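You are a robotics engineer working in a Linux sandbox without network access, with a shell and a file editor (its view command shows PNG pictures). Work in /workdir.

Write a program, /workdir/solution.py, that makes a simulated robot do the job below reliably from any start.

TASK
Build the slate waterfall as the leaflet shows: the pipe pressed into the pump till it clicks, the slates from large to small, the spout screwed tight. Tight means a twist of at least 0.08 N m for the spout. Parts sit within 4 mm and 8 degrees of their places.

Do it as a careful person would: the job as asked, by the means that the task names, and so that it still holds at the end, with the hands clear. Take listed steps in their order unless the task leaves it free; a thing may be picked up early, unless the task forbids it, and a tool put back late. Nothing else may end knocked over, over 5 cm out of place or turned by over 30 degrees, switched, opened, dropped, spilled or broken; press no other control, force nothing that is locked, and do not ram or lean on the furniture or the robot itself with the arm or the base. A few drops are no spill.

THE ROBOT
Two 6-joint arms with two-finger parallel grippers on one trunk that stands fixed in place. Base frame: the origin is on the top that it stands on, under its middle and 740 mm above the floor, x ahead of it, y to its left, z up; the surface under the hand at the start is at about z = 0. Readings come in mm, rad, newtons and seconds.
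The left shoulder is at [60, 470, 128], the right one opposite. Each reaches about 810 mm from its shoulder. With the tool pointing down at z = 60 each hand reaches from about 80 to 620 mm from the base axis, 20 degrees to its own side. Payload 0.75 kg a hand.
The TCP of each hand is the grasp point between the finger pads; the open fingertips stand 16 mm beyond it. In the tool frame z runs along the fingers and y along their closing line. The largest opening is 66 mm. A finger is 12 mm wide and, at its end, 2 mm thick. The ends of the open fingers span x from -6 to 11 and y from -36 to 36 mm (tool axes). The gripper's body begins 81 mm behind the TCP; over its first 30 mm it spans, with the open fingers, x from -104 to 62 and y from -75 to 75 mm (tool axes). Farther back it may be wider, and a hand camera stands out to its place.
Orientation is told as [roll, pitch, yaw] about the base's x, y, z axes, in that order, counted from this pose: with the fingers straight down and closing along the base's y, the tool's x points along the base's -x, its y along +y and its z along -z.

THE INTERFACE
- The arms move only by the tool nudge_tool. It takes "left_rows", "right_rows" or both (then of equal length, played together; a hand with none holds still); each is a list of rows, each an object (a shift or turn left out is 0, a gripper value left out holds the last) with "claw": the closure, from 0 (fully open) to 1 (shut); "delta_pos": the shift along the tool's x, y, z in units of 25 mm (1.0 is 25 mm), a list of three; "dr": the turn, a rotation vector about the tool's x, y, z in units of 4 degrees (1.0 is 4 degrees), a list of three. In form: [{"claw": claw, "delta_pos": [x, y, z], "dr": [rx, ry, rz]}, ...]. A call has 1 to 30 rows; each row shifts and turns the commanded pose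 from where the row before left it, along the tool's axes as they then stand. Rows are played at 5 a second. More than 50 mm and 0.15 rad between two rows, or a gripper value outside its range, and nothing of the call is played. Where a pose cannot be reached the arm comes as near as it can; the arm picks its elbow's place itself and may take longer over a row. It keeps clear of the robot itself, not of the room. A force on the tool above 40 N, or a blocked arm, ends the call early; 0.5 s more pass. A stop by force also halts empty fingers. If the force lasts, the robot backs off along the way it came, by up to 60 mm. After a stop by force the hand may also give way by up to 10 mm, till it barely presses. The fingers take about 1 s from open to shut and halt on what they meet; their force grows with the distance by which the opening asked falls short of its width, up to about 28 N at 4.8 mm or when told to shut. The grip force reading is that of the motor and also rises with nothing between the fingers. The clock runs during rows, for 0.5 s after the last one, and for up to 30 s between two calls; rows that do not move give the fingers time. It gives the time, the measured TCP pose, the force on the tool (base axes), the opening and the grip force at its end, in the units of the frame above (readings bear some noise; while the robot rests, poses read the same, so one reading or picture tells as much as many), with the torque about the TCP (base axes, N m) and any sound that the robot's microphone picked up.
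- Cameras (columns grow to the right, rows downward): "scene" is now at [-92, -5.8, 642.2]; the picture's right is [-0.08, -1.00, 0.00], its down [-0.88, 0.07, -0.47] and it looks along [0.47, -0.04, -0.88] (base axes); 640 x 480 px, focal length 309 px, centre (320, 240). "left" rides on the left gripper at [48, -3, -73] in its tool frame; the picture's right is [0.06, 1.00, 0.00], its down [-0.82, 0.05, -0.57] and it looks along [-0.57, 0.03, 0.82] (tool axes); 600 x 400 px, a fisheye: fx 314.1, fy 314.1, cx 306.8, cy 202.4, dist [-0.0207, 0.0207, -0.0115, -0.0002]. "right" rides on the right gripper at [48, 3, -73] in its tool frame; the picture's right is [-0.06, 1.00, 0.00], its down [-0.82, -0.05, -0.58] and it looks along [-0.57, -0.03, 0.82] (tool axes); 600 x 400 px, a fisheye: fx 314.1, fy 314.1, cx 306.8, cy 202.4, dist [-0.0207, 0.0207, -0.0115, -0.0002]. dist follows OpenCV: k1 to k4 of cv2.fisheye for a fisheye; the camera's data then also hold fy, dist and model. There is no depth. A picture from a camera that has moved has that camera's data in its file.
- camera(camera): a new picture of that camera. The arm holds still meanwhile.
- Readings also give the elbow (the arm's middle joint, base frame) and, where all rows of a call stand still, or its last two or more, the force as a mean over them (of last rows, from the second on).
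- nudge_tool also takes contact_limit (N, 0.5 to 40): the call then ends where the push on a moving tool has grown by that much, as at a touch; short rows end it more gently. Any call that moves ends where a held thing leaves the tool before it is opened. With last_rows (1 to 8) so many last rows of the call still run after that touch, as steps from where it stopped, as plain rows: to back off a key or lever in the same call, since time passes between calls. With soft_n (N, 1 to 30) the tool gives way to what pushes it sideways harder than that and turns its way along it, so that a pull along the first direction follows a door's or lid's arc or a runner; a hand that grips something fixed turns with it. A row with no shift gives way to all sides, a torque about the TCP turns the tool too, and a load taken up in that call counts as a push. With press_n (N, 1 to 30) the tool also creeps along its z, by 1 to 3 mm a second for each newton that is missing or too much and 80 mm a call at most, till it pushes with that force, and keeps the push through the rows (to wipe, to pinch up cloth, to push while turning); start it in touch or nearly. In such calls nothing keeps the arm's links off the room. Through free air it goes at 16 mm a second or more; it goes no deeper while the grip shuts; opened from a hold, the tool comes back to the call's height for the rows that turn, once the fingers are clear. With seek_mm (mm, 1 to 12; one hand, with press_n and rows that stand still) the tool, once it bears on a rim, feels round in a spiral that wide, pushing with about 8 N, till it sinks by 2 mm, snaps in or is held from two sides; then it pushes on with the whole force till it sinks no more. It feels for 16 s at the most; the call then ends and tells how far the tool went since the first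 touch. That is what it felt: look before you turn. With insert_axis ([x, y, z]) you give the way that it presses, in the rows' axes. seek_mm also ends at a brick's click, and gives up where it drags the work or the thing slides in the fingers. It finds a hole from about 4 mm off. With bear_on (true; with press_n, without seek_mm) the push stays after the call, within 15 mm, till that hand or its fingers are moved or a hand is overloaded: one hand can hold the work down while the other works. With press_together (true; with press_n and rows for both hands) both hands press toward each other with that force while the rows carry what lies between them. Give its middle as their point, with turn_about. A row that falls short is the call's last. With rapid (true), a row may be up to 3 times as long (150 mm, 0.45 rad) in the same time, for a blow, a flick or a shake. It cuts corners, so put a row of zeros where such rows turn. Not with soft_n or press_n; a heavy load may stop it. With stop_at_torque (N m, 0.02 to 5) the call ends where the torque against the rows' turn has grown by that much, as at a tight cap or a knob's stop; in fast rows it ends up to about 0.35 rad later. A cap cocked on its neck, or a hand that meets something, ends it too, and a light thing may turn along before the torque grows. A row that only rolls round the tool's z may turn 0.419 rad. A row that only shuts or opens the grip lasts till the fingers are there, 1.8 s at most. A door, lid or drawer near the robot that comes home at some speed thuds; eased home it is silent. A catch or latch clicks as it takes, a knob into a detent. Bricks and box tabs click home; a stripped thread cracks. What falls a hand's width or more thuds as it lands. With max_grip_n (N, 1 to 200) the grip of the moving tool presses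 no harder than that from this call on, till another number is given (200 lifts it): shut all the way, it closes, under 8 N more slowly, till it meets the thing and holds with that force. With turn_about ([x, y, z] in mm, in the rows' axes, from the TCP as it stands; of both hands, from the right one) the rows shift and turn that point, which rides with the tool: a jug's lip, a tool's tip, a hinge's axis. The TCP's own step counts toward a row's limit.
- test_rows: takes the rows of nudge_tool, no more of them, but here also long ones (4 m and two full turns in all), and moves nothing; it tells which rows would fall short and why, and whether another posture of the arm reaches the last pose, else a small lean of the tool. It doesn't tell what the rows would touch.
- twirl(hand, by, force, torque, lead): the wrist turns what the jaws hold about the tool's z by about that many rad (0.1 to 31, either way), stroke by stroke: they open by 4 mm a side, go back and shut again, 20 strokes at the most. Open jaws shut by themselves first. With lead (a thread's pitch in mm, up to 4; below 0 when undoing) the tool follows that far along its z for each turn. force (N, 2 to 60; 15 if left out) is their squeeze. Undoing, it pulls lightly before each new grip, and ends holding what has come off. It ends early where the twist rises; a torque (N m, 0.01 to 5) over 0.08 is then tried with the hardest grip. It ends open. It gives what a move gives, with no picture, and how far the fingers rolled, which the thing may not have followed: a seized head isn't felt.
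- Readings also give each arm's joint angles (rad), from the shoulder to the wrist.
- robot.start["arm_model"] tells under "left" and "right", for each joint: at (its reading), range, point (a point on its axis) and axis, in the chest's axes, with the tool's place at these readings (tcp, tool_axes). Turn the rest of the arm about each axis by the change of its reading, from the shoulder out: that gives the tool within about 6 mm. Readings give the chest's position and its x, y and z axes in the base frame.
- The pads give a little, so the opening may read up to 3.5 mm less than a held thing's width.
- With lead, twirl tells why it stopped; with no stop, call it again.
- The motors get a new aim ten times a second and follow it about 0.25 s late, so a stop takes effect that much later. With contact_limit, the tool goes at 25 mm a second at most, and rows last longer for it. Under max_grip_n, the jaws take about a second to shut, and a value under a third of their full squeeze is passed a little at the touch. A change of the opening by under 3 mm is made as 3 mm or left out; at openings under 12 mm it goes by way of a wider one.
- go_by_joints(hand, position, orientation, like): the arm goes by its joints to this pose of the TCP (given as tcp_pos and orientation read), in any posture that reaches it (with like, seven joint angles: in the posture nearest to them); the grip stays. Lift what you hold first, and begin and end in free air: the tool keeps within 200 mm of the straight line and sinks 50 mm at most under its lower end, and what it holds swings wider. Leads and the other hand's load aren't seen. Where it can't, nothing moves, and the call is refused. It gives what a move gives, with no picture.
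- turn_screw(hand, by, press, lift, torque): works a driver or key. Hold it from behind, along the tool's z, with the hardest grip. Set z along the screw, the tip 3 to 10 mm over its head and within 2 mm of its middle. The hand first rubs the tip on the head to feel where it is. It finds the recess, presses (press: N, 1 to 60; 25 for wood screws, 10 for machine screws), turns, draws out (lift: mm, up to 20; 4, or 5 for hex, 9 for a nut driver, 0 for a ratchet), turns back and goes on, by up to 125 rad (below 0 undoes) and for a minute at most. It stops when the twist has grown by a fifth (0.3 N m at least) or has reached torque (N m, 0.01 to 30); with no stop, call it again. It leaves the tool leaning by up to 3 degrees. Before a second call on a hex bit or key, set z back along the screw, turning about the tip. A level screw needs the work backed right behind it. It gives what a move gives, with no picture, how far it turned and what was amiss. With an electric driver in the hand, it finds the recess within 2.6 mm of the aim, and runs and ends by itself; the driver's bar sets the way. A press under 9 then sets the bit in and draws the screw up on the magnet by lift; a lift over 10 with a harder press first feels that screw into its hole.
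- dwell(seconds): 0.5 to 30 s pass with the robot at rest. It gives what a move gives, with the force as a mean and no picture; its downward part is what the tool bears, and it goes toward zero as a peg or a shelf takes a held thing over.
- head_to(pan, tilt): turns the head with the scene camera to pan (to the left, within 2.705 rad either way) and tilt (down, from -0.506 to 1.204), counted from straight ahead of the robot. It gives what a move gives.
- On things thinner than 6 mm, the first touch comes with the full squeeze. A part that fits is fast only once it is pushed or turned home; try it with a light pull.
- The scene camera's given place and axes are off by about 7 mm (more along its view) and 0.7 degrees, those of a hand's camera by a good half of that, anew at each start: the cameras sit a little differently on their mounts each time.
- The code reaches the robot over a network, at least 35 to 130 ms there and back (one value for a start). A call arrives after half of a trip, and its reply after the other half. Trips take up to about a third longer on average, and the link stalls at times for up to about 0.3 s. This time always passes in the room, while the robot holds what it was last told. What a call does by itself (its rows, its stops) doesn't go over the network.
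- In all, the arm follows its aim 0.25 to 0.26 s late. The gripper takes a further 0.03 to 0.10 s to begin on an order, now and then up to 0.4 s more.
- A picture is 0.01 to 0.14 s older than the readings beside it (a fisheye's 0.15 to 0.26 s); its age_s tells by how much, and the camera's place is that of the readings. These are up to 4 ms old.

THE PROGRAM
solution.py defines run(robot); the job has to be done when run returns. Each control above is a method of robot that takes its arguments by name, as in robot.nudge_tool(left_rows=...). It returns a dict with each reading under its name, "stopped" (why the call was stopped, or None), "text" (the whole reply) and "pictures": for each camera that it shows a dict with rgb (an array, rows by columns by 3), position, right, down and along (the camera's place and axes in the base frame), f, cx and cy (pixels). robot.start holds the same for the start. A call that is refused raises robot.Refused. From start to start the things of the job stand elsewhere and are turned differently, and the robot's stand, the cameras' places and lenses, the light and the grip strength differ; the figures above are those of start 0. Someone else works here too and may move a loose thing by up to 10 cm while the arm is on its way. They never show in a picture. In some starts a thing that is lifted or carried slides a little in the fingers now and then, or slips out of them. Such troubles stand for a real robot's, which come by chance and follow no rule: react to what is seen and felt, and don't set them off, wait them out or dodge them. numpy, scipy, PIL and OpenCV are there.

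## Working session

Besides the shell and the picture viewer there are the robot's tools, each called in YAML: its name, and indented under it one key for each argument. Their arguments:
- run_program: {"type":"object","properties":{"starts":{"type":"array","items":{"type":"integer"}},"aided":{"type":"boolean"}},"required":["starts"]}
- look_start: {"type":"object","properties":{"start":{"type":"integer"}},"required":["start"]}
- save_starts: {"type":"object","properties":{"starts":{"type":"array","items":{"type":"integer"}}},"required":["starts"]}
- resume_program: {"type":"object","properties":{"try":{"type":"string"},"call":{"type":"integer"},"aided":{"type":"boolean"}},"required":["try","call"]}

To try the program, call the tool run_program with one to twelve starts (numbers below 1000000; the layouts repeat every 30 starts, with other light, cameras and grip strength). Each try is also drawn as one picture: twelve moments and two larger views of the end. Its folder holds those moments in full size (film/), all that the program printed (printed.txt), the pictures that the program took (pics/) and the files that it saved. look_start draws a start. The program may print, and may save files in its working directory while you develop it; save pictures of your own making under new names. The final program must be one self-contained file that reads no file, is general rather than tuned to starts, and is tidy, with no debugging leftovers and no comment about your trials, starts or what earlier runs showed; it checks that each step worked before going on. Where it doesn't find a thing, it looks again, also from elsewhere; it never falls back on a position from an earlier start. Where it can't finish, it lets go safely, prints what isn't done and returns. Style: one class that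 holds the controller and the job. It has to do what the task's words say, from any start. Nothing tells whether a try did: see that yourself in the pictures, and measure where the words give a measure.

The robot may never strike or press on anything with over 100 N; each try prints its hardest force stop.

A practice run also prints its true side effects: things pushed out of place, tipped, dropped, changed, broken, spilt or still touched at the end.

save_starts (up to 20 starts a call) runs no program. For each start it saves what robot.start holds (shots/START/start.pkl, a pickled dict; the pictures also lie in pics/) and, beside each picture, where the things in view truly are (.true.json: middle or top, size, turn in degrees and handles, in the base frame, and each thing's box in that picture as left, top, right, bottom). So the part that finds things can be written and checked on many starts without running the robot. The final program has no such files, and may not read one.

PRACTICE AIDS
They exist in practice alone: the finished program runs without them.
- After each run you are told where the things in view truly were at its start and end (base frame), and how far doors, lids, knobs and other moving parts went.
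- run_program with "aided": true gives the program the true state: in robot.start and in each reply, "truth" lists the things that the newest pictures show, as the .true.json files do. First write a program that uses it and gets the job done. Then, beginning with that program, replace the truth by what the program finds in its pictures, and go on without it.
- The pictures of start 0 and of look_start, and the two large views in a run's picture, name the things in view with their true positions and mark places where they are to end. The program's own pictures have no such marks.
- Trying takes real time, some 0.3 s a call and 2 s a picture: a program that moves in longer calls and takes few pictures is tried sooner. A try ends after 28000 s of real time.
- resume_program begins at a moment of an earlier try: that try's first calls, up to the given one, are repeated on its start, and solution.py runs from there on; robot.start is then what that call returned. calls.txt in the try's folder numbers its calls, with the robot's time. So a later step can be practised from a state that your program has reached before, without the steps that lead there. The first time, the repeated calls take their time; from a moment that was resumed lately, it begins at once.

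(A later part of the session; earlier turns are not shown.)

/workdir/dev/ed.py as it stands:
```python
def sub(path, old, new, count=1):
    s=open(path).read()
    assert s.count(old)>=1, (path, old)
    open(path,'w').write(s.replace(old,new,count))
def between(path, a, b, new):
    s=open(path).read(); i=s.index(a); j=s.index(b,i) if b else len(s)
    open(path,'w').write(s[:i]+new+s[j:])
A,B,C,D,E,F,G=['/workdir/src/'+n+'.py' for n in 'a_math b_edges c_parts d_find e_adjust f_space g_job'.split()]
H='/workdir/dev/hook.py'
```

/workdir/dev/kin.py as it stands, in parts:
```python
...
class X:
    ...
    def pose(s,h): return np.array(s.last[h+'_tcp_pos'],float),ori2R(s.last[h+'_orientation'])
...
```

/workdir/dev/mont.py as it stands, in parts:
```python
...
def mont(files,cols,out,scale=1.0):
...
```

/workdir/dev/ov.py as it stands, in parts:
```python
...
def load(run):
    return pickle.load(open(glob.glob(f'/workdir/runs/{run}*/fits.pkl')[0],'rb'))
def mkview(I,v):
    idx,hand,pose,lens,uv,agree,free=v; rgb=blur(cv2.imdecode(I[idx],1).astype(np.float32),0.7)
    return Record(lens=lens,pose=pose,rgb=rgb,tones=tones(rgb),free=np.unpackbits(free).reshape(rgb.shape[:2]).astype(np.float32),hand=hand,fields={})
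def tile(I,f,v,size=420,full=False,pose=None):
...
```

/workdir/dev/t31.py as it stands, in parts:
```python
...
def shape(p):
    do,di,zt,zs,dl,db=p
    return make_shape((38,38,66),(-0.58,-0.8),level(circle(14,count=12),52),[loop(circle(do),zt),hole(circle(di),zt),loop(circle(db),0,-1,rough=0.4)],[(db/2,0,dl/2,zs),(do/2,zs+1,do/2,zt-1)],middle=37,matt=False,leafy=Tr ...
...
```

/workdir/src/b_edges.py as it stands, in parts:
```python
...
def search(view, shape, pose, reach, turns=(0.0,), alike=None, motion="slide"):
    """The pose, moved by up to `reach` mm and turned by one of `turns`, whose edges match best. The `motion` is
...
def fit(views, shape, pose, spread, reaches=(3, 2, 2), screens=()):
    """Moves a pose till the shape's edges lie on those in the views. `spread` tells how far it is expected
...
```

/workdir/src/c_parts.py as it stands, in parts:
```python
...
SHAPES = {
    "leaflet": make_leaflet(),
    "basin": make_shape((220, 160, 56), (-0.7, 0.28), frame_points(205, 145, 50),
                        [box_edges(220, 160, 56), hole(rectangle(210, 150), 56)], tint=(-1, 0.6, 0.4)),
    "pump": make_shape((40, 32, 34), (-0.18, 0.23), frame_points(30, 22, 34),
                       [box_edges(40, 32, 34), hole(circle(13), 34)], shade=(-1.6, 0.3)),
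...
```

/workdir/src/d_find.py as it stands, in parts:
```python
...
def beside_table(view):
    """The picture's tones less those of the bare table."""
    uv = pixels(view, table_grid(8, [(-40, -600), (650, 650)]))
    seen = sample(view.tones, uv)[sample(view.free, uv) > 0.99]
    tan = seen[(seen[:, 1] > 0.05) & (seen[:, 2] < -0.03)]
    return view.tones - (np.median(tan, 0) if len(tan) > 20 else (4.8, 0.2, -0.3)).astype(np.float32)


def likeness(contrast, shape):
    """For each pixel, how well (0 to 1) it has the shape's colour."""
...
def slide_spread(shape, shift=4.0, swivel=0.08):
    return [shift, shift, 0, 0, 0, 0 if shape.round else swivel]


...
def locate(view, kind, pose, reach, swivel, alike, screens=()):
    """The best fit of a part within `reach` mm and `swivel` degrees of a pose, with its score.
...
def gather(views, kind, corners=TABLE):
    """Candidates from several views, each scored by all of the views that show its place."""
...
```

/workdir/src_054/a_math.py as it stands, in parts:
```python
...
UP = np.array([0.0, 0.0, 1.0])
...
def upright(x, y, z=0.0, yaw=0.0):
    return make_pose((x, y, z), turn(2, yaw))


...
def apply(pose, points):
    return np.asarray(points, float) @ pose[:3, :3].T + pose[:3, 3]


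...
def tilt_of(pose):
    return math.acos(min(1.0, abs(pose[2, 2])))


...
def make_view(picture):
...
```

```bash
cd /workdir/dev; cat > t1.py <<'E'
from ov import *
import json,time
for n in range(30):
    fs=glob.glob(f'/workdir/shots/{n}/start.pkl')
    if not fs: continue
    S=pickle.load(open(fs[0],'rb')); v=make_view(S['pictures']['scene']); v.hand=None
    d=json.load(open(glob.glob(f'/workdir/shots/{n}/pics/*scene*.true.json')[0]))
    T=[t for t in (d if isinstance(d,list) else [x for v_ in d.values() if isinstance(v_,list) for x in v_]) if isinstance(t,dict) and t.get('name')=='riser pipe'][0]
    t0=time.time(); H=sorted(gather([v],'pipe'),key=lambda h:-h.score)
    print(n,T['tilt'],'%.1fs'%(time.time()-t0),[(np.round(apply(h.pose,79*UP)[:2]-T['centre'][:2]).tolist(),round(math.degrees(tilt_of(h.pose))),round(float(h.score),2)) for h in H[:3]])
E
python3 t1.py
cat > t2.py <<'E'
from ov import *
ims=[]
for run in sorted(glob.glob('/workdir/runs/05[13]*')):
    run=run.split('/')[-1]; F,I=load(run); out=[]
    for n,f in enumerate(F):
        if f['who']=='recognise' and f['kind']=='pipe':
            V=mkview(I,f['views'][0]); r=locate(V,'pipe',f['start'],22,0,likeness(beside_table(V),SHAPES['pipe']))
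            out.append('#%d %.2f>%.2f/%.2f (%.0f %.0f) t%.1f'%(n,f['support'],r.support,r.score,*r.pose[:2,3],math.degrees(tilt_of(r.pose))))
            if '159' in run and len(ims)<8: f['n']=n; ims.append(tile(I,f,f['views'][0],pose=r.pose))
    print(run,' | '.join(out))
mont(ims,4,'/workdir/view/a.png')
E
python3 t2.py
```

```text
0 0 0.3s [([-9.0, -18.0], 7, 0.73), ([379.0, 148.0], 5, 0.07), ([344.0, 139.0], 11, 0.05)]
1 0 0.3s [([15.0, 1.0], 8, 0.88), ([6.0, -10.0], 1, 0.62), ([84.0, 78.0], 16, 0.06)]
2 0 0.3s [([-10.0, 3.0], 8, 0.8), ([-137.0, 266.0], 13, 0.12), ([48.0, 54.0], 14, 0.07)]
3 0 0.3s [([-9.0, -15.0], 7, 0.72), ([333.0, 197.0], 9, 0.1), ([241.0, 174.0], 12, 0.1)]
4 0 0.3s [([-3.0, -5.0], 7, 0.82), ([62.0, 11.0], 6, 0.07), ([326.0, 245.0], 13, 0.07)]
5 0 0.3s [([-6.0, -12.0], 8, 0.81), ([-17.0, -22.0], 5, 0.42), ([48.0, 44.0], 12, 0.26)]
6 0 0.3s [([-7.0, -25.0], 9, 0.88), ([-242.0, 180.0], 13, 0.1), ([36.0, 11.0], 14, 0.09)]
7 4 0.3s [([-19.0, -20.0], 11, 0.83), ([43.0, 63.0], 16, 0.07), ([-50.0, -565.0], 7, 0.05)]
8 0 0.3s [([-6.0, -9.0], 3, 0.72), ([320.0, 210.0], 8, 0.06), ([287.0, 219.0], 5, 0.05)]
9 4 0.3s [([7.0, 4.0], 9, 0.69), ([110.0, 361.0], 9, 0.1), ([279.0, 67.0], 13, 0.08)]
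10 0 0.3s [([1.0, -14.0], 7, 0.77), ([294.0, 108.0], 5, 0.06), ([-127.0, 162.0], 12, 0.04)]
11 0 0.3s [([-8.0, -14.0], 8, 0.84), ([403.0, 252.0], 14, 0.08), ([301.0, 244.0], 14, 0.05)]
12 0 0.3s [([-5.0, -15.0], 8, 0.78), ([219.0, 108.0], 8, 0.07), ([43.0, 49.0], 13, 0.04)]
13 0 0.3s [([-10.0, -2.0], 7, 0.76), ([361.0, 254.0], 12, 0.08), ([49.0, 29.0], 10, 0.07)]
14 0 0.3s [([2.0, -2.0], 8, 0.75), ([-84.0, 404.0], 13, 0.16), ([56.0, 25.0], 11, 0.1)]
15 0 0.3s [([-14.0, -25.0], 9, 0.91), ([394.0, 117.0], 15, 0.06), ([42.0, 43.0], 14, 0.06)]
16 0 0.3s [([-0.0, -6.0], 9, 0.85), ([305.0, 118.0], 9, 0.11), ([345.0, 131.0], 11, 0.08)]
17 0 0.3s [([3.0, 13.0], 9, 0.84), ([-3.0, -0.0], 5, 0.47), ([-174.0, -556.0], 9, 0.09)]
18 0 0.3s [([-13.0, 6.0], 7, 0.79), ([60.0, 34.0], 13, 0.09), ([323.0, 217.0], 8, 0.06)]
19 0 0.3s [([-15.0, -5.0], 7, 0.83), ([-27.0, -13.0], 6, 0.51), ([-216.0, 190.0], 3, 0.11)]
20 0 0.3s [([-4.0, -8.0], 7, 0.72), ([-126.0, 349.0], 14, 0.09), ([242.0, 145.0], 8, 0.06)]
21 0 0.3s [([-9.0, -8.0], 3, 0.79), ([-101.0, 425.0], 9, 0.09), ([69.0, 8.0], 14, 0.08)]
22 0 0.3s [([-5.0, -13.0], 8, 0.69), ([-15.0, 374.0], 9, 0.19), ([-52.0, 348.0], 13, 0.09)]
23 0 0.3s [([9.0, 14.0], 1, 0.85), ([-166.0, 288.0], 16, 0.15), ([-59.0, -455.0], 5, 0.05)]
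24 0 0.3s [([-4.0, 5.0], 3, 0.82), ([436.0, 222.0], 8, 0.11), ([-32.0, 434.0], 12, 0.04)]
25 0 0.3s [([-13.0, -6.0], 10, 0.84), ([-24.0, -17.0], 5, 0.42), ([229.0, 88.0], 10, 0.08)]
26 0 0.3s [([9.0, -4.0], 8, 0.72), ([-3.0, -13.0], 4, 0.45), ([69.0, 70.0], 15, 0.06)]
27 0 0.3s [([-6.0, -6.0], 6, 0.8), ([367.0, 227.0], 6, 0.1), ([56.0, 27.0], 13, 0.07)]
28 0 0.2s [([-9.0, -3.0], 9, 0.85), ([-15.0, -19.0], 5, 0.45), ([60.0, 77.0], 15, 0.05)]
29 0 0.3s [([-10.0, -14.0], 6, 0.77), ([-18.0, -23.0], 3, 0.61), ([38.0, 11.0], 11, 0.02)]
051_start126 #32 0.82>0.91/0.38 (286 529) t9.9 | #55 0.90>0.81/0.43 (288 528) t8.6 | #136 0.85>0.88/0.73 (286 527) t0.5
051_start127 #30 0.66>0.70/0.47 (207 519) t9.3 | #44 0.38>0.77/0.62 (208 518) t5.8 | #58 0.66>0.68/0.64 (207 518) t2.1 | #61 0.71>0.70/0.64 (207 517) t1.9
051_start129 #35 0.00>0.00/0.00 (226 372) t10.3 | #50 0.18>0.96/0.84 (223 424) t4.8 | #53 0.25>0.91/0.79 (224 424) t4.2 | #56 0.24>0.95/0.83 (223 423) t4.6 | #59 0.86>0.87/0.78 (224 423) t1.1 | #73 0.86>0.88/0.83 (223 422) t0.3
051_start135 #36 0.94>0.94/0.84 (226 597) t0.2 | #50 0.87>0.92/0.57 (226 596) t8.9 | #73 0.91>0.90/0.84 (225 597) t0.7
051_start137 #74 0.00>0.20/0.05 (248 579) t9.8 | #89 0.89>0.95/0.64 (252 567) t7.4 | #103 0.89>0.92/0.86 (250 566) t0.5 | #104 0.89>0.89/0.81 (250 566) t0.3 | #105 0.90>0.91/0.77 (250 566) t0.3
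051_start149 #40 0.23>0.95/0.83 (266 382) t0.1 | #44 0.24>0.92/0.62 (268 383) t8.2 | #58 0.50>0.00/0.00 (266 383) t7.1 | #72 0.95>0.95/0.89 (266 382) t0.3
053_start150 #50 0.00>0.00/0.00 (116 287) t8.1 | #64 0.95>0.97/0.93 (156 322) t0.1
053_start152 #65 0.94>0.93/0.83 (220 355) t0.3
053_start153 #68 0.92>0.94/0.88 (270 289) t0.2
053_start154 #70 0.00>0.00/0.00 (281 197) t10.4 | #93 0.90>0.94/0.54 (283 246) t9.7 | #101 0.00>0.03/0.01 (283 244) t3.8 | #122 0.88>0.89/0.84 (280 245) t0.5
053_start155 #64 0.80>0.81/0.76 (280 443) t0.3 | #66 0.80>0.81/0.77 (281 443) t0.5
053_start159 #41 0.00>0.00/0.00 (228 379) t10.3 | #56 0.25>0.97/0.88 (223 424) t4.1 | #59 0.32>0.92/0.82 (223 423) t4.5 | #62 0.29>0.94/0.83 (223 423) t4.3 | #76 0.53>0.85/0.77 (223 422) t3.2 | #79 0.45>0.78/0.73 (224 423) t3.9 | #80 0.38>0.88/0.81 (224 423) t3.8 | #81 0.28>0.93/0.84 (222 423) t3.7 | #120 0.48>0.89/0.81 (224 422) t3.6 | #121 0.35>0.87/0.82 (224 423) t3.9 | #122 0.48>0.83/0.76 (223 423) t3.6 | #123 0.42>0.80/0.74 (224 423) t3.9 | #124 0.43>0.81/0.74 (224 423) t3.8 | #125 0.61>0.92/0.85 (223 423) t4.1 | #128 0.73>0.89/0.82 (222 423) t3.7 | #131 0.27>0.93/0.84 (222 423) t4.2 | #132 0.41>0.83/0.76 (223 422) t6.0 | #133 0.28>0.84/0.79 (223 423) t4.0
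053_start165 #40 0.94>0.95/0.42 (226 597) t9.6 | #45 0.95>0.90/0.57 (226 596) t0.2 | #59 0.90>0.91/0.56 (226 595) t6.4 | #73 0.86>0.84/0.76 (226 596) t0.9 | #75 0.92>0.91/0.81 (225 596) t0.1
053_start179 #33 0.95>0.95/0.85 (266 380) t1.4 | #48 0.00>0.00/0.00 (266 380) t10.2 | #62 0.84>0.86/0.76 (266 380) t0.3
```

```bash
cd /workdir; cat > /tmp/e1.py <<'E'
exec(open('/workdir/dev/ed.py').read())
between(D,'    shape, backing = SHAPES[kind], 1.0','    return Record(kind=kind, pose=result.pose, support','''    shape, backing = SHAPES[kind], 1.0
    if kind == "pipe":
        stand = locate(view, "stand", upright(*pose[:2, 3]), reach + 16, 44, likeness(beside_table(view), SHAPES["stand"]))
        pose, backing = upright(*stand.pose[:2, 3], 5), 0.4 + 0.6 * stand.support
        result, leaning = (fit([view], shape, start, [0.8, 0.8, 0, 0.01, 0.01, 0], screens=screens)
                           for start in (pose, search(view, shape, pose, 11, alike=alike, motion="lean")))
        result = leaning if leaning.support > result.support + 0.1 else result
    else:
        turns = (0,) if shape.round else np.radians(np.arange(-swivel, swivel + 1, 4))
        result = fit([view], shape, search(view, shape, pose, reach, turns, alike), slide_spread(shape), screens=screens)
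''')
E
python3 /tmp/e1.py; cd dev; python3 t1.py | cut -c1-100; python3 t2.py
```

```text
0 0 0.3s [([-5.0, -13.0], 0, 0.86), ([385.0, 148.0], 0, 0.06), ([353.0, 148.0], 0, 0.06)]
1 0 0.3s [([20.0, 9.0], 0, 0.85), ([5.0, -11.0], 0, 0.62), ([-152.0, 274.0], 6, 0.07)]
2 0 0.3s [([-5.0, 9.0], 0, 0.85), ([-133.0, 280.0], 0, 0.09), ([-189.0, 234.0], 7, 0.03)]
3 0 0.3s [([-3.0, -10.0], 0, 0.82), ([239.0, 188.0], 0, 0.08), ([61.0, 6.0], 0, 0.07)]
4 0 0.3s [([4.0, 0.0], 0, 0.89), ([67.0, 9.0], 0, 0.07), ([235.0, 229.0], 8, 0.07)]
5 0 0.3s [([1.0, -5.0], 0, 0.85), ([-17.0, -22.0], 5, 0.42), ([83.0, 45.0], 0, 0.13)]
6 0 0.3s [([-0.0, -17.0], 1, 0.92), ([69.0, 28.0], 0, 0.09), ([-241.0, 195.0], 0, 0.08)]
7 4 0.3s [([-13.0, -9.0], 1, 0.86), ([-42.0, -567.0], 0, 0.04), ([60.0, 58.0], 0, 0.04)]
8 0 0.3s [([-4.0, -6.0], 0, 0.78), ([320.0, 210.0], 8, 0.06), ([293.0, 218.0], 0, 0.04)]
9 4 0.3s [([12.0, 11.0], 1, 0.68), ([110.0, 361.0], 9, 0.1), ([367.0, 116.0], 9, 0.08)]
10 0 0.3s [([6.0, -7.0], 1, 0.8), ([-126.0, 168.0], 8, 0.04), ([288.0, 105.0], 0, 0.04)]
11 0 0.3s [([-3.0, -8.0], 1, 0.94), ([388.0, 246.0], 0, 0.07), ([165.0, 245.0], 0, 0.04)]
12 0 0.3s [([2.0, -8.0], 0, 0.84), ([223.0, 115.0], 0, 0.04), ([33.0, 60.0], 0, 0.01)]
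13 0 0.4s [([-3.0, 4.0], 1, 0.9), ([348.0, 256.0], 0, 0.07), ([244.0, 213.0], 0, 0.04)]
14 0 0.3s [([8.0, 4.0], 0, 0.83), ([61.0, 10.0], 2, 0.14), ([-80.0, 419.0], 0, 0.14)]
15 0 0.3s [([-10.0, -17.0], 0, 0.94), ([377.0, 119.0], 0, 0.1), ([57.0, 42.0], 0, 0.05)]
16 0 0.3s [([6.0, 2.0], 0, 0.89), ([295.0, 120.0], 0, 0.12), ([348.0, 127.0], 7, 0.11)]
17 0 0.3s [([9.0, 22.0], 1, 0.93), ([-3.0, -1.0], 5, 0.49), ([-193.0, 215.0], 0, 0.08)]
18 0 0.3s [([-8.0, 13.0], 0, 0.88), ([57.0, 42.0], 5, 0.07), ([316.0, 222.0], 0, 0.06)]
19 0 0.3s [([-9.0, 2.0], 0, 0.88), ([-27.0, -13.0], 6, 0.5), ([-216.0, 193.0], 0, 0.11)]
20 0 0.3s [([2.0, -2.0], 0, 0.81), ([237.0, 152.0], 0, 0.07), ([-103.0, 360.0], 0, 0.05)]
21 0 0.3s [([-7.0, -6.0], 0, 0.82), ([-109.0, 431.0], 0, 0.16), ([50.0, 3.0], 7, 0.13)]
22 0 0.3s [([-2.0, -10.0], 5, 0.76), ([-38.0, 343.0], 0, 0.18), ([-9.0, 383.0], 0, 0.14)]
23 0 0.4s [([10.0, 15.0], 0, 0.83), ([-164.0, 306.0], 0, 0.08), ([-61.0, -450.0], 0, 0.08)]
24 0 0.3s [([-1.0, 8.0], 0, 0.88), ([445.0, 224.0], 0, 0.07), ([-35.0, 447.0], 0, 0.04)]
25 0 0.3s [([-7.0, 1.0], 1, 0.89), ([-25.0, -17.0], 5, 0.41), ([228.0, 98.0], 0, 0.07)]
26 0 0.3s [([16.0, 2.0], 0, 0.81), ([-3.0, -13.0], 3, 0.46), ([107.0, 49.0], 0, 0.06)]
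27 0 0.3s [([1.0, -1.0], 1, 0.87), ([67.0, 20.0], 2, 0.12), ([373.0, 224.0], 0, 0.1)]
28 0 0.3s [([-4.0, 5.0], 0, 0.86), ([-16.0, -19.0], 5, 0.45), ([11.0, 90.0], 0, 0.05)]
29 0 0.4s [([-5.0, -10.0], 0, 0.83), ([-20.0, -25.0], 1, 0.59), ([50.0, 6.0], 0, 0.0)]
051_start126 #32 0.82>0.89/0.30 (284 528) t0.2 | #55 0.90>0.88/0.37 (286 528) t0.1 | #136 0.85>0.89/0.74 (286 527) t0.3
051_start127 #30 0.66>0.83/0.52 (206 517) t0.7 | #44 0.38>0.91/0.71 (207 518) t4.4 | #58 0.66>0.73/0.68 (206 517) t0.5 | #61 0.71>0.72/0.67 (206 517) t0.3
051_start129 #35 0.00>0.00/0.00 (224 373) t0.0 | #50 0.18>0.95/0.83 (223 424) t4.7 | #53 0.25>0.89/0.78 (224 423) t4.3 | #56 0.24>0.95/0.83 (224 423) t4.5 | #59 0.86>0.83/0.75 (224 423) t0.1 | #73 0.86>0.87/0.82 (223 421) t0.3
051_start135 #36 0.94>0.94/0.84 (226 598) t0.1 | #50 0.87>0.93/0.55 (224 597) t0.0 | #73 0.91>0.86/0.81 (225 597) t0.3
051_start137 #74 0.00>0.00/0.00 (250 580) t0.0 | #89 0.89>0.94/0.54 (251 565) t0.1 | #103 0.89>0.91/0.85 (250 566) t0.3 | #104 0.89>0.88/0.81 (250 566) t0.2 | #105 0.90>0.92/0.78 (250 566) t0.1
051_start149 #40 0.23>0.95/0.84 (266 382) t0.1 | #44 0.24>0.94/0.60 (266 383) t0.1 | #58 0.50>0.00/0.00 (267 382) t0.0 | #72 0.95>0.95/0.89 (266 382) t0.3
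053_start150 #50 0.00>0.00/0.00 (117 285) t0.0 | #64 0.95>0.95/0.92 (156 322) t0.1
053_start152 #65 0.94>0.92/0.82 (220 355) t0.2
053_start153 #68 0.92>0.94/0.88 (270 289) t0.2
053_start154 #70 0.00>0.00/0.00 (279 198) t0.0 | #93 0.90>0.92/0.42 (281 246) t0.0 | #101 0.00>0.00/0.00 (282 244) t0.0 | #122 0.88>0.89/0.84 (280 245) t0.3
053_start155 #64 0.80>0.81/0.76 (280 442) t0.2 | #66 0.80>0.82/0.78 (281 443) t0.3
053_start159 #41 0.00>0.00/0.00 (226 379) t0.0 | #56 0.25>0.97/0.88 (223 423) t4.3 | #59 0.32>0.88/0.79 (224 424) t4.0 | #62 0.29>0.96/0.85 (223 423) t4.6 | #76 0.53>0.84/0.75 (223 423) t3.5 | #79 0.45>0.77/0.72 (224 423) t3.8 | #80 0.38>0.88/0.81 (224 423) t3.7 | #81 0.28>0.90/0.82 (222 423) t3.5 | #120 0.48>0.88/0.80 (224 422) t3.7 | #121 0.35>0.85/0.80 (224 423) t3.9 | #122 0.48>0.82/0.75 (223 423) t3.6 | #123 0.42>0.79/0.73 (224 423) t3.9 | #124 0.43>0.81/0.74 (224 423) t3.7 | #125 0.61>0.89/0.82 (223 423) t3.9 | #128 0.73>0.81/0.74 (223 422) t0.7 | #131 0.27>0.92/0.83 (222 423) t4.2 | #132 0.41>0.85/0.78 (223 422) t3.9 | #133 0.28>0.85/0.80 (223 423) t3.9
053_start165 #40 0.94>0.62/0.25 (227 595) t3.5 | #45 0.95>0.95/0.60 (226 596) t0.1 | #59 0.90>0.93/0.56 (225 595) t0.0 | #73 0.86>0.90/0.81 (225 595) t0.3 | #75 0.92>0.92/0.82 (225 596) t0.1
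053_start179 #33 0.95>0.93/0.83 (266 380) t0.3 | #48 0.00>0.00/0.00 (268 379) t0.0 | #62 0.84>0.84/0.74 (266 380) t0.2
```

```bash
cd /workdir; grep -n "\.view\b" src/g_job.py; grep -n -B3 "isn't where" runs/053_start{179,150,152}/log.txt | grep -v "install\|measure" | cut -c1-220
```

```text
397:            thing.view = view
509:        thing.seen, thing.view = result.support > 0.45, views[0]
677:        result = fit([thing.view, self.picture(hand)], shape, thing.pose, spread, (6, 4, 3, 2, 2), self.screens(thing))
1021:            if thing.view.hand != plan.hand and not self.confirm(plan.hand, thing):
runs/053_start179/log.txt-96- 520 inspect -> right basin (199.4 34.1 -0.1 y173.0 t0.0) true waterfall basin [204.0, 35.0, 28.0] y172
runs/053_start179/log.txt-97- 520 pick cup right lean 24 w 38 cost 2.6 from (242.4 -219.4 0.0 y-60.0 t0.0) to (115.7 -1.2 33.0 y37.5 t0.0)
runs/053_start179/log.txt-98- 530 fit#220 approach cup sup 0.43 seen 0.69 n93 moved [-0.1 -0.6  0.8] [0. 0. 0.]
runs/053_start179/log.txt:99: 530 TROUBLE in pick the cup isn't where it was
--
runs/053_start179/log.txt-123- 606 confirm -> True right cup (242.5 -219.6 0.0 y0.0 t0.0) 1.86 #312 true plant cup [246.0, -221.0, 33.0] y-1
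runs/053_start179/log.txt-124- 606 pick cup right lean 38 w 38 cost 2.8 from (242.5 -219.6 0.0 y-60.0 t0.0) to (283.2 69.8 33.0 y128.1 t0.0)
runs/053_start179/log.txt-125- 619 fit#313 approach cup sup 0.47 seen 0.61 n76 moved [-0.1 -0.7  1.2] [0. 0. 0.]
runs/053_start179/log.txt:126: 619 TROUBLE in pick the cup isn't where it was
--
runs/053_start179/log.txt-151- 693 plan_relay -> right lean 38 w 60 cost 7.9 from (32.4 -314.9 0.0 y-9.0 t0.0) to (425.0 100.0 0.0 y90.0 t0.0)
runs/053_start179/log.txt-152- 693 pick largest slate right lean 38 w 60 cost 7.9 from (32.4 -314.9 0.0 y-9.0 t0.0) to (425.0 100.0 0.0 y90.0 t0.0)
runs/053_start179/log.txt-153- 711 fit#357 approach largest slate sup 0.59 seen 0.88 n71 moved [-0.2  0.3  0.7] [ 0.   0.  -0.2]
runs/053_start179/log.txt:154: 711 TROUBLE in pick the largest slate isn't where it was
--
runs/053_start179/log.txt-236-1075 confirm -> True right spacer (164.9 -179.5 0.0 y0.0 t0.0) 1.87 #547 true spacer [168.0, -179.0, 7.0] y-131
runs/053_start179/log.txt-237-1075 pick spacer right lean 24 w 24 cost 1.5 from (164.9 -179.5 0.0 y15.0 t0.0) to (200.7 37.7 101.0 y82.9 t0.0)
runs/053_start179/log.txt-238-1084 fit#548 approach spacer sup 0.58 seen 1.00 n87 moved [-0.  -0.1  0.2] [0. 0. 0.]
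runs/053_start179/log.txt:239:1084 TROUBLE in pick the spacer isn't where it was
--
runs/053_start179/log.txt-391-1579 inspect -> left basin (199.0 35.2 0.0 y172.5 t0.0) true waterfall basin [204.0, 35.0, 28.0] y172
runs/053_start179/log.txt-392-1579 plan_regrip -> left lean 24 w 25 cost 2.9 from (198.9 27.2 180.0 y-67.5 t0.0) to False
runs/053_start179/log.txt-393-1587 fit#861 approach spout sup 0.18 seen 1.00 n104 moved [0.5 0.2 1.2] [0. 0. 0.]
runs/053_start179/log.txt:394:1587 TROUBLE in tighten the spout isn't where it was
--
runs/053_start179/log.txt-401-1600 review -> None
runs/053_start179/log.txt-402-1600 plan_regrip -> left lean 18 w 25 cost 3.2 from (195.3 30.1 175.8 y-67.5 t0.4) to False
runs/053_start179/log.txt-403-1608 fit#889 approach spout sup 0.19 seen 1.00 n105 moved [-0.5  0.2  0.2] [0. 0. 0.]
runs/053_start179/log.txt:404:1608 TROUBLE in tighten the spout isn't where it was
--
runs/053_start179/log.txt-415-1632 review -> FAULT isn't seen in its place
runs/053_start179/log.txt-416-1632 plan_regrip -> left lean 30 w 25 cost 3.6 from (197.6 27.3 180.0 y-67.5 t0.0) to False
runs/053_start179/log.txt-417-1641 fit#944 approach spout sup 0.17 seen 1.00 n104 moved [-0.1 -1.5 -0.5] [0. 0. 0.]
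runs/053_start179/log.txt:418:1641 TROUBLE in tighten the spout isn't where it was
--
runs/053_start150/log.txt-94- 566 inspect -> right basin (177.4 11.3 -0.1 y1.8 t0.0) true waterfall basin [178.0, 9.0, 28.0] y2
runs/053_start150/log.txt-95- 566 pick cup right lean 24 w 38 cost 2.9 from (160.5 -338.8 0.0 y-75.0 t0.0) to (100.0 -37.7 33.0 y31.9 t0.0)
runs/053_start150/log.txt-96- 576 fit#221 approach cup sup 0.56 seen 0.62 n79 moved [ 0.1 -0.1  0.1] [0. 0. 0.]
runs/053_start150/log.txt:97: 576 TROUBLE in pick the cup isn't where it was
--
runs/053_start150/log.txt-100- 586 confirm -> True right cup (162.1 -340.7 0.0 y0.0 t0.0) 1.95 #227 true plant cup [161.0, -342.0, 33.0] y-166
runs/053_start150/log.txt-101- 586 pick cup right lean 18 w 38 cost 3.2 from (162.1 -340.7 0.0 y180.0 t0.0) to (100.1 -36.6 33.0 y31.8 t0.0)
runs/053_start150/log.txt-102- 617 fit#228 approach cup sup 0.57 seen 0.67 n97 moved [-0.1  0.1  0.1] [0. 0. 0.]
runs/053_start150/log.txt:103: 617 TROUBLE in pick the cup isn't where it was
--
runs/053_start152/log.txt-181- 750 plan_relay -> right lean 30 w 52 cost 4.8 from (463.1 -505.9 -0.0 y-24.6 t0.0) to (75.0 175.0 0.0 y90.0 t0.0)
runs/053_start152/log.txt-182- 750 pick large slate right lean 30 w 52 cost 4.8 from (463.1 -505.9 -0.0 y-24.6 t0.0) to (75.0 175.0 0.0 y90.0 t0.0)
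runs/053_start152/log.txt-183- 757 fit#389 approach large slate sup 0.51 seen 0.92 n76 moved [-0.4 -0.2 -0.9] [0.  0.  0.1]
runs/053_start152/log.txt:184: 757 TROUBLE in pick the large slate isn't where it was
--
runs/053_start152/log.txt-370-1422 inspect -> left basin (289.5 9.9 0.1 y94.1 t0.0) true waterfall basin [286.0, 13.0, 28.0] y-85
runs/053_start152/log.txt-371-1422 plan_regrip -> left lean 24 w 25 cost 2.9 from (292.8 1.4 180.0 y-70.9 t0.0) to False
runs/053_start152/log.txt-372-1429 fit#739 approach spout sup 0.29 seen 1.00 n104 moved [-1.3 -0.1 -1.4] [0. 0. 0.]
runs/053_start152/log.txt:373:1429 TROUBLE in tighten the spout isn't where it was
```

```bash
cd /workdir/dev; python3 ov.py 053_start179 220 313 357 548 861 889; cp ../view/a.png ../view/b.png; python3 ov.py 053_start179 944 053_start150 221 228 053_start152 739
```

```text
(no output)
```

View /workdir/view/b.png

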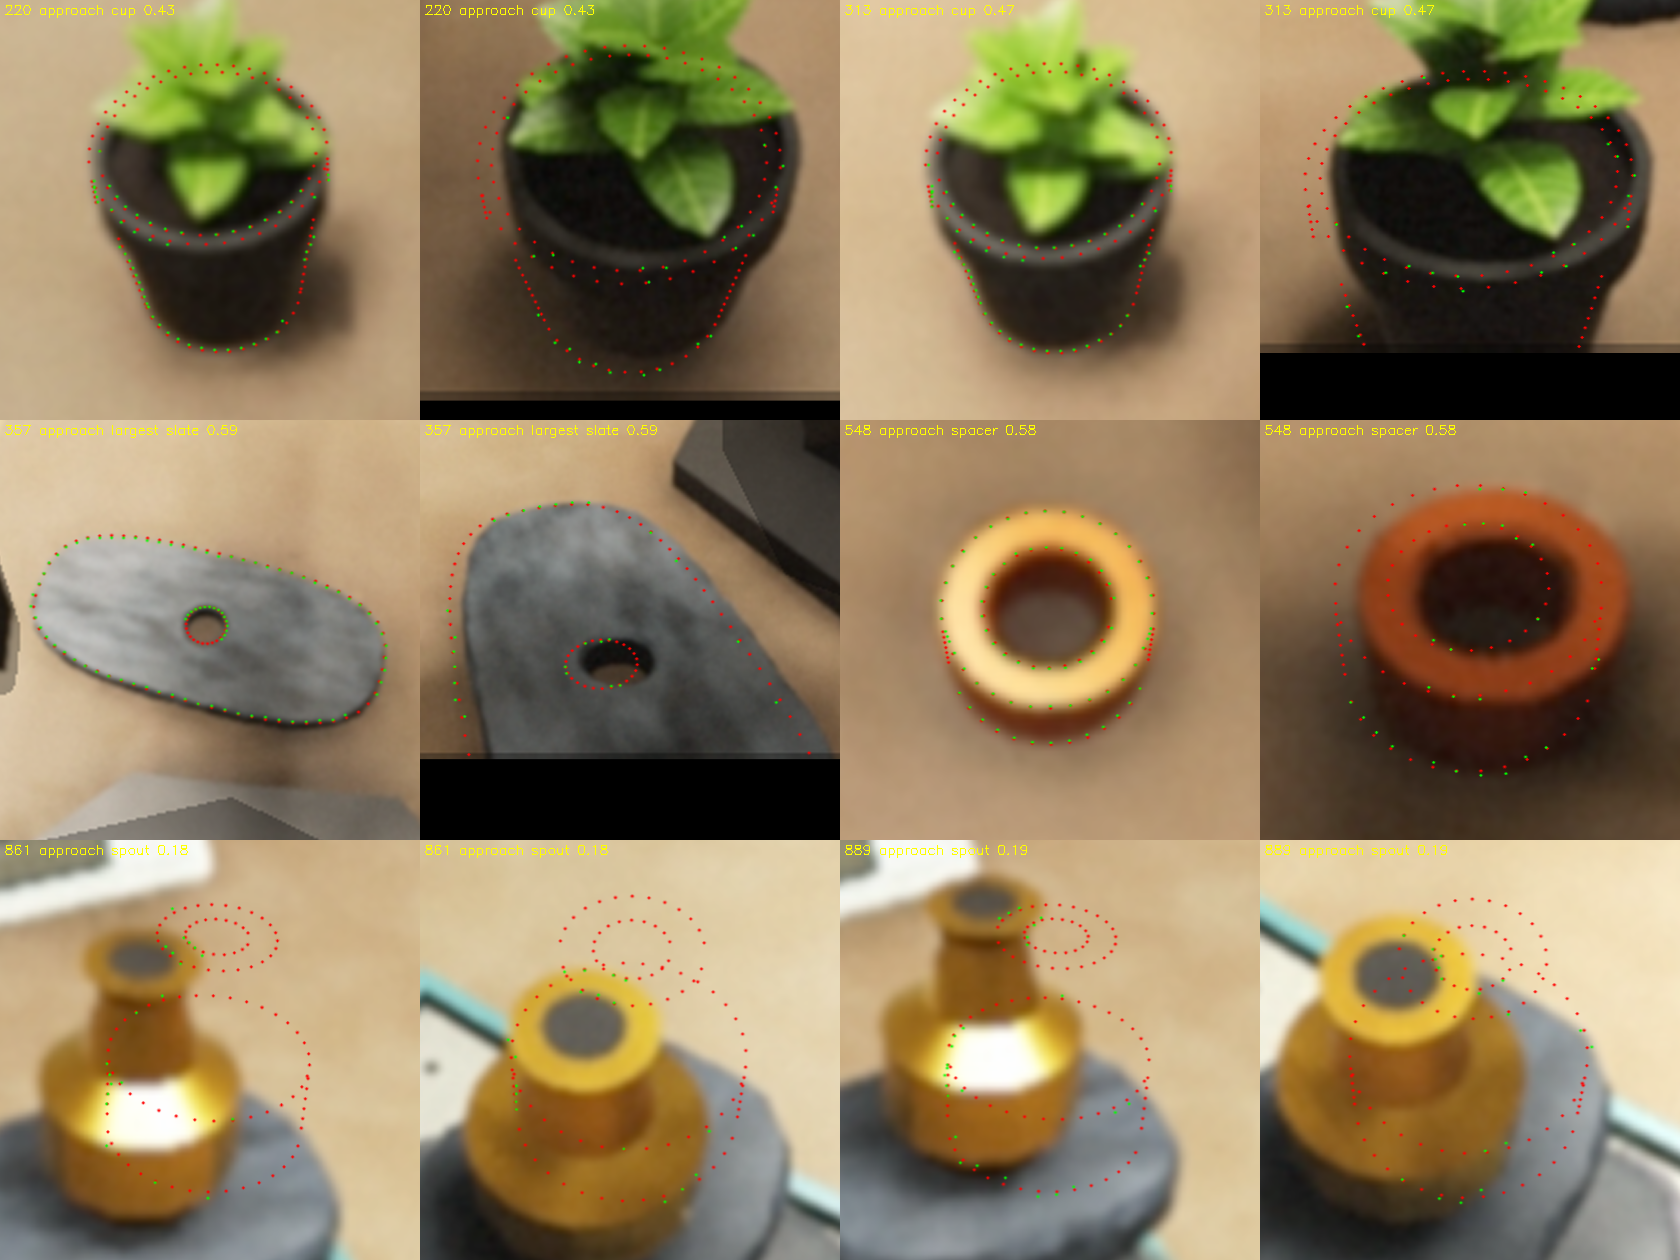

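View /workdir/view/a.png

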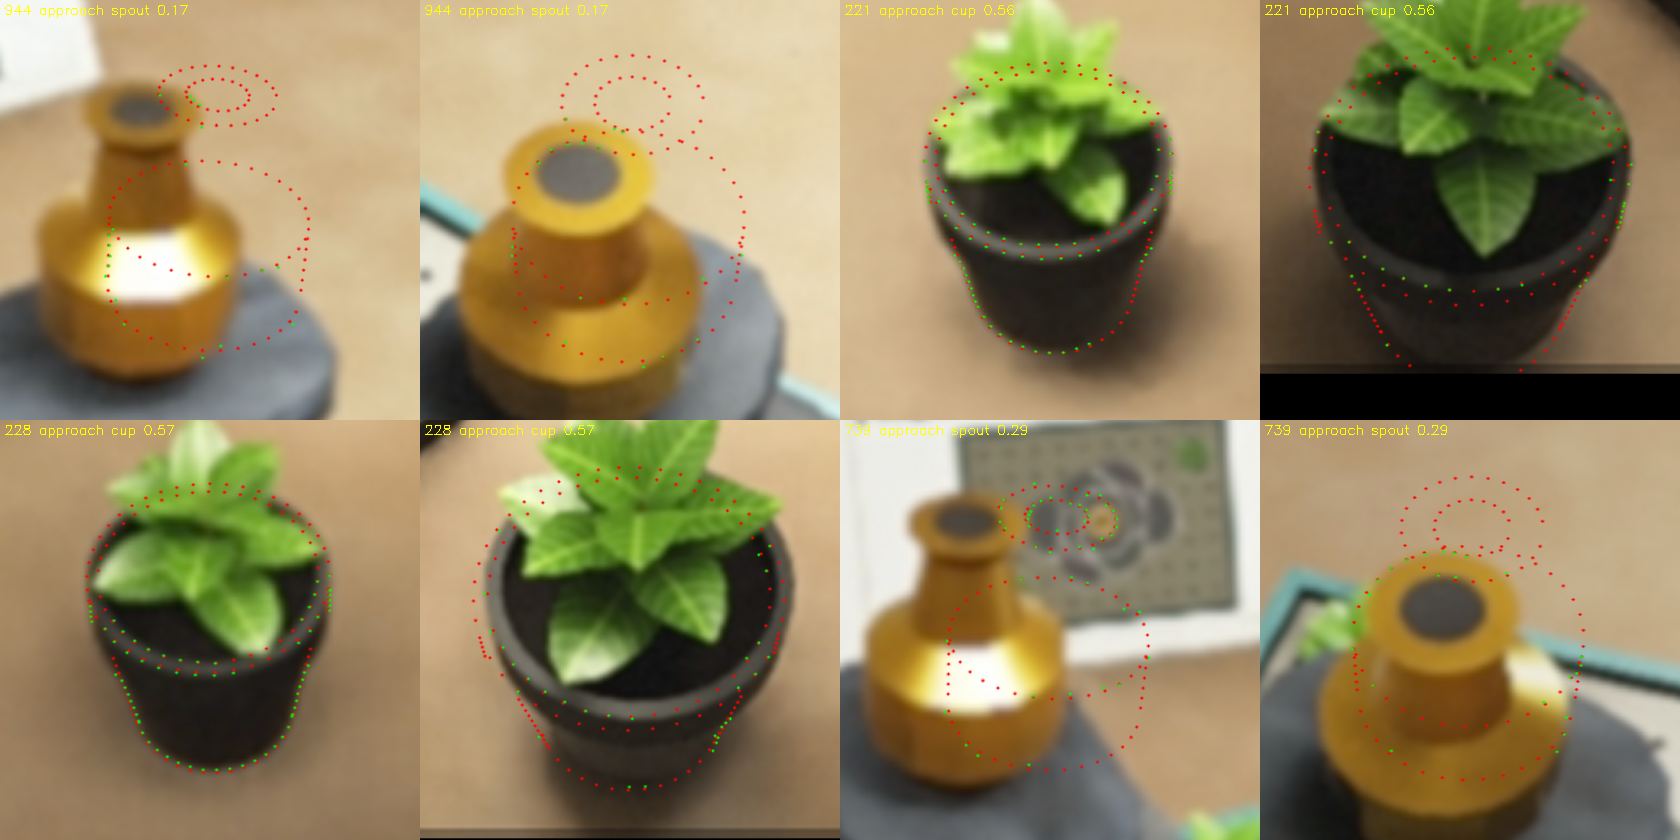

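```bash
cd /workdir; grep -h -B9 -A9 "insert -> False" runs/053_start{153,155}/log.txt | grep -v "check_guide basin" | cut -c1-330
```

```text
 599 place right
 610 check_hold -> #289 sup 0.70 moved [-0. -0. -0.] [-0.  0. -0.] at (289.9 73.4 120.4 y45.4 t0.1) w36.7
 613 check_hold -> #312 sup 0.70 moved [0. 0. 0.] [0. 0. 0.] at (288.3 70.8 75.2 y45.4 t0.7) w36.7
 613 fit#314 check_guide deck sup 0.91 seen 0.35 n183 moved [-0.2 -0.4 -0. ] [ 0. -0. -0.]
 618 lower -> 76:-1.0,-0.3,1.1|-1 70:-0.7,-3.1,-4.2|0 65:-0.8,-2.4,-1.7|-2 61:-0.8,-0.7,-1.3|2 58:-1.5,-1.9,-3.3|1
 621 enter -> True after 4 steps: 57:-1.0,-0.4,-2.8|-1 54:0.1,0.3,0.4|0 50:-1.6,-0.6,-0.9|1 48:-0.7,-0.3,-2.2|-1
 621 lower -> CONTACT 40:1.0,1.8,3.8|-0
 622 check_hold -> #319 sup 0.70 moved [0. 0. 0.] [0. 0. 0.] at (291.6 75.5 42.7 y45.2 t0.4) w36.7
 622 insert -> False rel (2.6 1.0 19.7 y-0.0 t0.4)
 628 check_hold -> #320 sup 0.70 moved [-0. -0. -0.] [-0.  0. -0.] at (290.0 72.3 78.6 y45.2 t0.4) w36.7
 628 fit#322 check_guide deck sup 0.88 seen 0.36 n188 moved [-0.1 -0.   0.1] [-0.  0.  0.]
 632 lower -> 76:0.1,0.1,1.8|0 70:-0.6,-0.3,-1.7|1 65:-0.3,-0.4,-2.9|1 61:0.2,-0.3,-0.5|-1 58:-0.6,-0.7,-0.3|-0
 635 enter -> True after 4 steps: 57:-0.0,0.5,-0.0|-2 54:-0.5,-0.2,-2.8|1 50:-0.1,0.5,-0.7|2 48:0.4,-0.7,-0.6|2
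 638 lower -> CONTACT 40:-0.8,-0.5,0.4|2 34:-0.0,-0.9,1.6|2 31:-0.4,-1.7,-1.7|3 28:0.0,1.1,1.4|-0 25:0.6,1.7,4.2|10
 638 insert -> True rel (1.6 0.8 6.2 y-0.1 t0.7)
 654 measure -> pipe seen True #346 sup 0.89 rel (0.1 0.1 25.7 y149.9 t0.3)
 654 measure -> deck seen True #347 sup 0.93 rel (0.5 0.4 45.3 y179.9 t0.0)
--
 820 pick -> width 51.5
 820 place right
 833 check_hold -> #443 sup 0.77 moved [ 2.9 -0.5 -4.7] [ 0.2  0.1 -0.6] at (341.1 -1.6 190.6 y-29.7 t0.7) w51.1
 833 fit#445 check_guide pipe sup 0.50 seen 0.06 n6 moved [-0.2  0.1 -0. ] [0. 0. 0.]
 836 lower -> 198:-1.3,0.2,-4.2|0 192:-1.5,0.0,-2.7|0 187:-0.3,-0.2,-3.2|1 183:-0.2,0.0,-1.4|-0 180:-0.1,0.0,-0.5|2
 840 enter -> True after 4 steps: 179:-0.3,-0.3,-0.8|1 176:0.0,0.4,-0.8|1 172:-0.3,-0.2,-0.9|-1 170:-0.3,-0.5,-0.4|-0
 846 lower -> CONTACT 162:-0.3,0.3,0.2|0 157:-0.4,-0.0,-0.2|0 152:0.2,0.6,-2.9|-1 147:-0.0,-0.1,2.3|-1 142:-0.4,0.6,1.7|-0 137:-0.4,-0.8,-4.1|0 132:-0.2,-0.9,0.4|-1 127:0.1,0.2,4.0|0
 847 check_hold -> #446 sup 0.83 moved [ 0. -0.  0.] [-0.  0. -0.] at (338.3 -2.6 130.9 y-29.6 t0.5) w51.1
 847 insert -> False rel (0.9 1.2 39.9 y-0.1 t0.5)
 852 check_hold -> #447 sup 0.76 moved [ 0. -0.  0.] [ 0. -0. -0.] at (336.9 -3.3 204.3 y-29.2 t0.5) w51.1
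 852 fit#449 check_guide pipe sup 0.60 seen 0.07 n8 moved [ 0.3 -0.1  0. ] [0. 0. 0.]
 856 lower -> 198:-1.7,0.3,-1.7|1 192:-2.3,1.0,-4.5|1 187:-1.0,1.1,-2.6|2 183:-1.0,0.8,0.3|1 180:-0.3,0.5,-0.4|0
 860 enter -> True after 5 steps: 179:0.6,-0.1,-0.2|1 176:-0.1,0.8,-1.1|0 172:-0.3,-0.1,-0.6|-2 170:-0.4,-0.3,2.0|-2 167:-0.3,0.1,1.7|1
 874 lower -> CONTACT 152:-0.0,0.7,-0.5|-1 147:-0.6,0.8,1.1|0 142:-0.3,0.5,-0.2|0 137:0.4,-0.1,-1.1|-1 132:0.3,-0.2,-0.5|-0 127:-0.6,-0.2,-0.9|1 122:-0.2,0.0,-0.5|1 .. 102:-0.6,-1.3,-3.2|-1 97:-0.2,-0.1,0.4|-1 92:-0.3,-1.3,-1.0|3 89:-0.3,-1.1,2.0|2 86:-0.1,-0.7,5.0|9
 874 insert -> True rel (0.3 -0.7 0.0 y-0.2 t0.4)
 891 measure -> pipe seen True #473 sup 0.87 rel (0.4 0.1 25.6 y149.9 t0.3)
 891 measure -> deck seen True #474 sup 0.94 rel (0.8 0.2 45.2 y179.9 t0.0)
--
1097 fit#579 approach small slate sup 0.88 seen 0.94 n70 moved [0.1 0.4 0.8] [0.  0.  0.3]
1103 steps 49:-1.1,-0.7,0.4|2 39:-0.1,0.3,-0.6|2 31:-0.5,-0.2,-0.7|2 24:-0.2,0.0,0.5|2 18:-0.1,0.1,-0.3|2 13:0.4,0.2,-1.2|2 9:0.3,0.5,-0.0|2
1109 check_hold -> #580 sup 0.80 moved [-0.5 -0.3 -0.8] [-0.5 -0.6 -0.2] at (280.6 -400.2 99.2 y-51.3 t0.7) w43.2
1109 pick -> width 43.2
1109 place right
1120 check_hold -> #581 sup 0.84 moved [-0.  0. -0.] [-0.  0.  0.] at (337.2 -4.1 206.7 y110.6 t0.5) w43.2
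1120 fit#583 check_guide pipe sup 0.33 seen 0.04 n4 moved [ 0.2 -0.2 -0. ] [0. 0. 0.]
1122 lower -> CONTACT 198:1.1,-0.7,-3.0|2 192:0.6,-0.9,0.1|0 187:-0.3,0.2,4.2|2
1122 insert -> False rel (0.4 0.2 52.2 y-0.1 t0.1)
1127 check_hold -> #584 sup 0.86 moved [-0.  0. -0.] [0. 0. 0.] at (336.7 -5.1 201.7 y110.5 t0.4) w43.2
1127 fit#586 check_guide pipe sup 0.00 seen 0.01 n1 moved [ 0.1 -0.1 -0. ] [0. 0. 0.]
1131 lower -> 198:0.1,-0.3,-2.3|2 192:0.2,-0.1,-1.2|2 187:-0.0,0.2,-0.6|2 183:0.6,0.1,-1.5|2 180:-1.4,-0.5,-1.7|1
1134 enter -> True after 4 steps: 179:0.3,-0.1,-0.8|0 176:-0.7,0.7,-0.8|1 172:1.0,-0.6,0.4|2 170:0.2,-0.1,-0.0|1
1140 lower -> CONTACT 162:-0.2,-0.2,0.7|1 157:0.2,-0.3,1.2|1 152:-0.1,0.4,-1.7|-1 147:-0.5,0.1,1.2|1 140:-0.4,-0.2,-0.0|-0 137:-0.4,0.0,2.2|3 134:-0.1,0.8,5.0|11
1140 insert -> True rel (0.8 -0.2 0.0 y-0.3 t0.8)
1153 measure -> pipe seen True #610 sup 0.86 rel (0.7 0.1 25.5 y149.9 t0.2)
1153 measure -> deck seen True #611 sup 0.96 rel (0.8 0.3 45.4 y179.9 t0.1)
--
 533 place right
 544 check_hold -> #233 sup 0.84 moved [-0. -0. -0.] [-0.  0.  0.] at (262.3 208.2 119.6 y64.8 t0.1) w36.7
 547 check_hold -> #234 sup 0.83 moved [-0.  0. -0.] [-0.  0. -0.] at (261.6 206.9 82.5 y64.7 t0.2) w36.7
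 547 fit#236 check_guide deck sup 0.93 seen 0.33 n171 moved [ 0.1 -0.1  0. ] [0.  0.  0.1]
 551 lower -> 76:-0.8,-1.0,-3.0|1 70:0.3,-1.6,-2.7|1 65:0.3,-0.5,-1.8|0 61:-1.1,0.0,-1.3|2 58:-1.1,-0.3,0.6|2
 556 enter -> True after 6 steps: 57:-1.3,-0.2,-0.7|2 54:-0.2,0.3,-0.6|1 50:-0.3,-0.0,1.6|1 57:-1.8,-2.1,-4.2|-1 54:0.6,0.8,2.3|0 50:0.6,-1.1,-2.5|0
 558 lower -> CONTACT 40:0.7,0.1,-0.6|2 34:0.9,0.7,4.4|2
 559 check_hold -> #237 sup 0.81 moved [-0.  0. -0.] [ 0.  0. -0.] at (263.4 208.3 38.5 y64.9 t0.0) w36.7
 559 insert -> False rel (1.2 0.5 15.5 y-0.1 t0.0)
 565 check_hold -> #238 sup 0.84 moved [-0.  0.  0.] [0. 0. 0.] at (261.5 206.4 76.5 y65.0 t0.9) w36.7
 565 fit#240 check_guide deck sup 0.93 seen 0.34 n174 moved [-0.2 -0.2 -0.1] [-0.  -0.   0.1]
 569 lower -> 76:-1.1,-0.6,-2.7|-1 70:1.7,-0.3,3.1|2 65:-0.9,-0.7,-2.9|1 61:-0.5,-1.6,-4.2|0 58:-1.3,-1.0,-4.6|-1
 572 enter -> True after 3 steps: 57:0.1,-1.9,-2.9|-2 54:-0.4,-0.4,-0.1|-1 50:-0.5,-1.0,-4.2|1
 576 lower -> CONTACT 40:-0.4,1.4,2.2|2 34:0.3,1.6,2.9|1 31:-0.2,0.9,1.4|3 28:0.3,-0.2,2.3|1 25:0.2,1.2,4.2|6
 576 insert -> True rel (1.1 0.3 6.2 y-0.1 t0.6)
 591 measure -> pipe seen True #264 sup 0.92 rel (-0.3 0.4 26.1 y149.9 t0.2)
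 591 measure -> deck seen True #265 sup 0.96 rel (-0.4 0.2 45.4 y0.0 t0.2)
--
 771 pick -> width 22.8
 771 place right
 782 check_hold -> #345 sup 0.78 moved [ 0. -0. -0.] [-0.  0.  0.] at (313.8 135.4 206.6 y49.9 t0.6) w22.8
 782 fit#347 check_guide pipe sup 0.88 seen 0.44 n48 moved [-0.  -0.3  0.1] [0. 0. 0.]
 786 lower -> 198:-1.5,0.7,-5.6|2 192:-0.2,-0.8,-3.7|1 187:0.5,-1.0,-1.9|0 183:-0.4,-0.3,-3.6|-1 180:-0.1,0.5,-2.3|1
 788 enter -> True after 3 steps: 179:0.2,0.7,-0.9|1 176:0.3,-0.4,0.4|2 172:0.1,-0.6,-4.3|0
 795 lower -> CONTACT 162:0.1,-0.7,-1.8|2 157:-0.1,0.0,-2.1|2 152:0.2,-0.3,-0.9|2 147:-0.4,-0.3,-1.9|2 142:-0.1,-0.6,-1.2|1 137:-0.7,-0.1,-0.6|1 132:-0.3,-1.6,-4.1|-0 127:1.0,0.4,4.1|-0
 796 check_hold -> #348 sup 0.70 moved [-0. -0.  0.] [-0.  0.  0.] at (316.5 134.9 132.1 y49.6 t0.3) w22.8
 796 insert -> False rel (1.5 -0.0 55.1 y-0.2 t0.3)
 802 check_hold -> #349 sup 0.78 moved [-0. -0. -0.] [-0.  0.  0.] at (314.9 134.4 200.9 y50.0 t0.4) w22.8
 802 fit#351 check_guide pipe sup 0.83 seen 0.48 n52 moved [-0.   0.3  0. ] [0. 0. 0.]
 806 lower -> 198:-1.5,-0.6,-4.8|2 192:-0.4,-1.1,-4.2|0 187:-0.4,-0.8,0.6|1 183:-1.0,-0.1,-2.9|1 180:0.3,-0.4,0.4|-0
 809 enter -> True after 4 steps: 179:-1.2,0.2,0.7|0 176:0.3,0.1,1.2|3 172:0.9,-0.3,1.1|2 170:0.3,0.1,-1.2|2
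 826 lower -> CONTACT 152:-0.2,-0.3,-1.2|1 147:-0.7,-0.0,0.2|0 142:0.5,-0.4,0.0|2 137:0.1,0.1,-0.1|2 132:-0.3,-0.2,-0.4|2 127:-0.1,-0.4,-0.6|2 122:-0.5,0.1,0.7|1 .. 87:-0.2,0.4,-0.3|2 82:-0.5,0.3,-0.6|2 78:-0.1,-0.5,-0.8|1 75:0.1,-0.1,2.2|3 72:0.2,2.0,5.2|7
 826 insert -> True rel (1.7 1.1 0.2 y0.2 t0.7)
 841 measure -> pipe seen True #375 sup 0.89 rel (-0.1 0.3 25.6 y149.9 t0.1)
 841 measure -> deck seen True #376 sup 0.95 rel (0.3 0.2 45.0 y0.1 t0.2)
```

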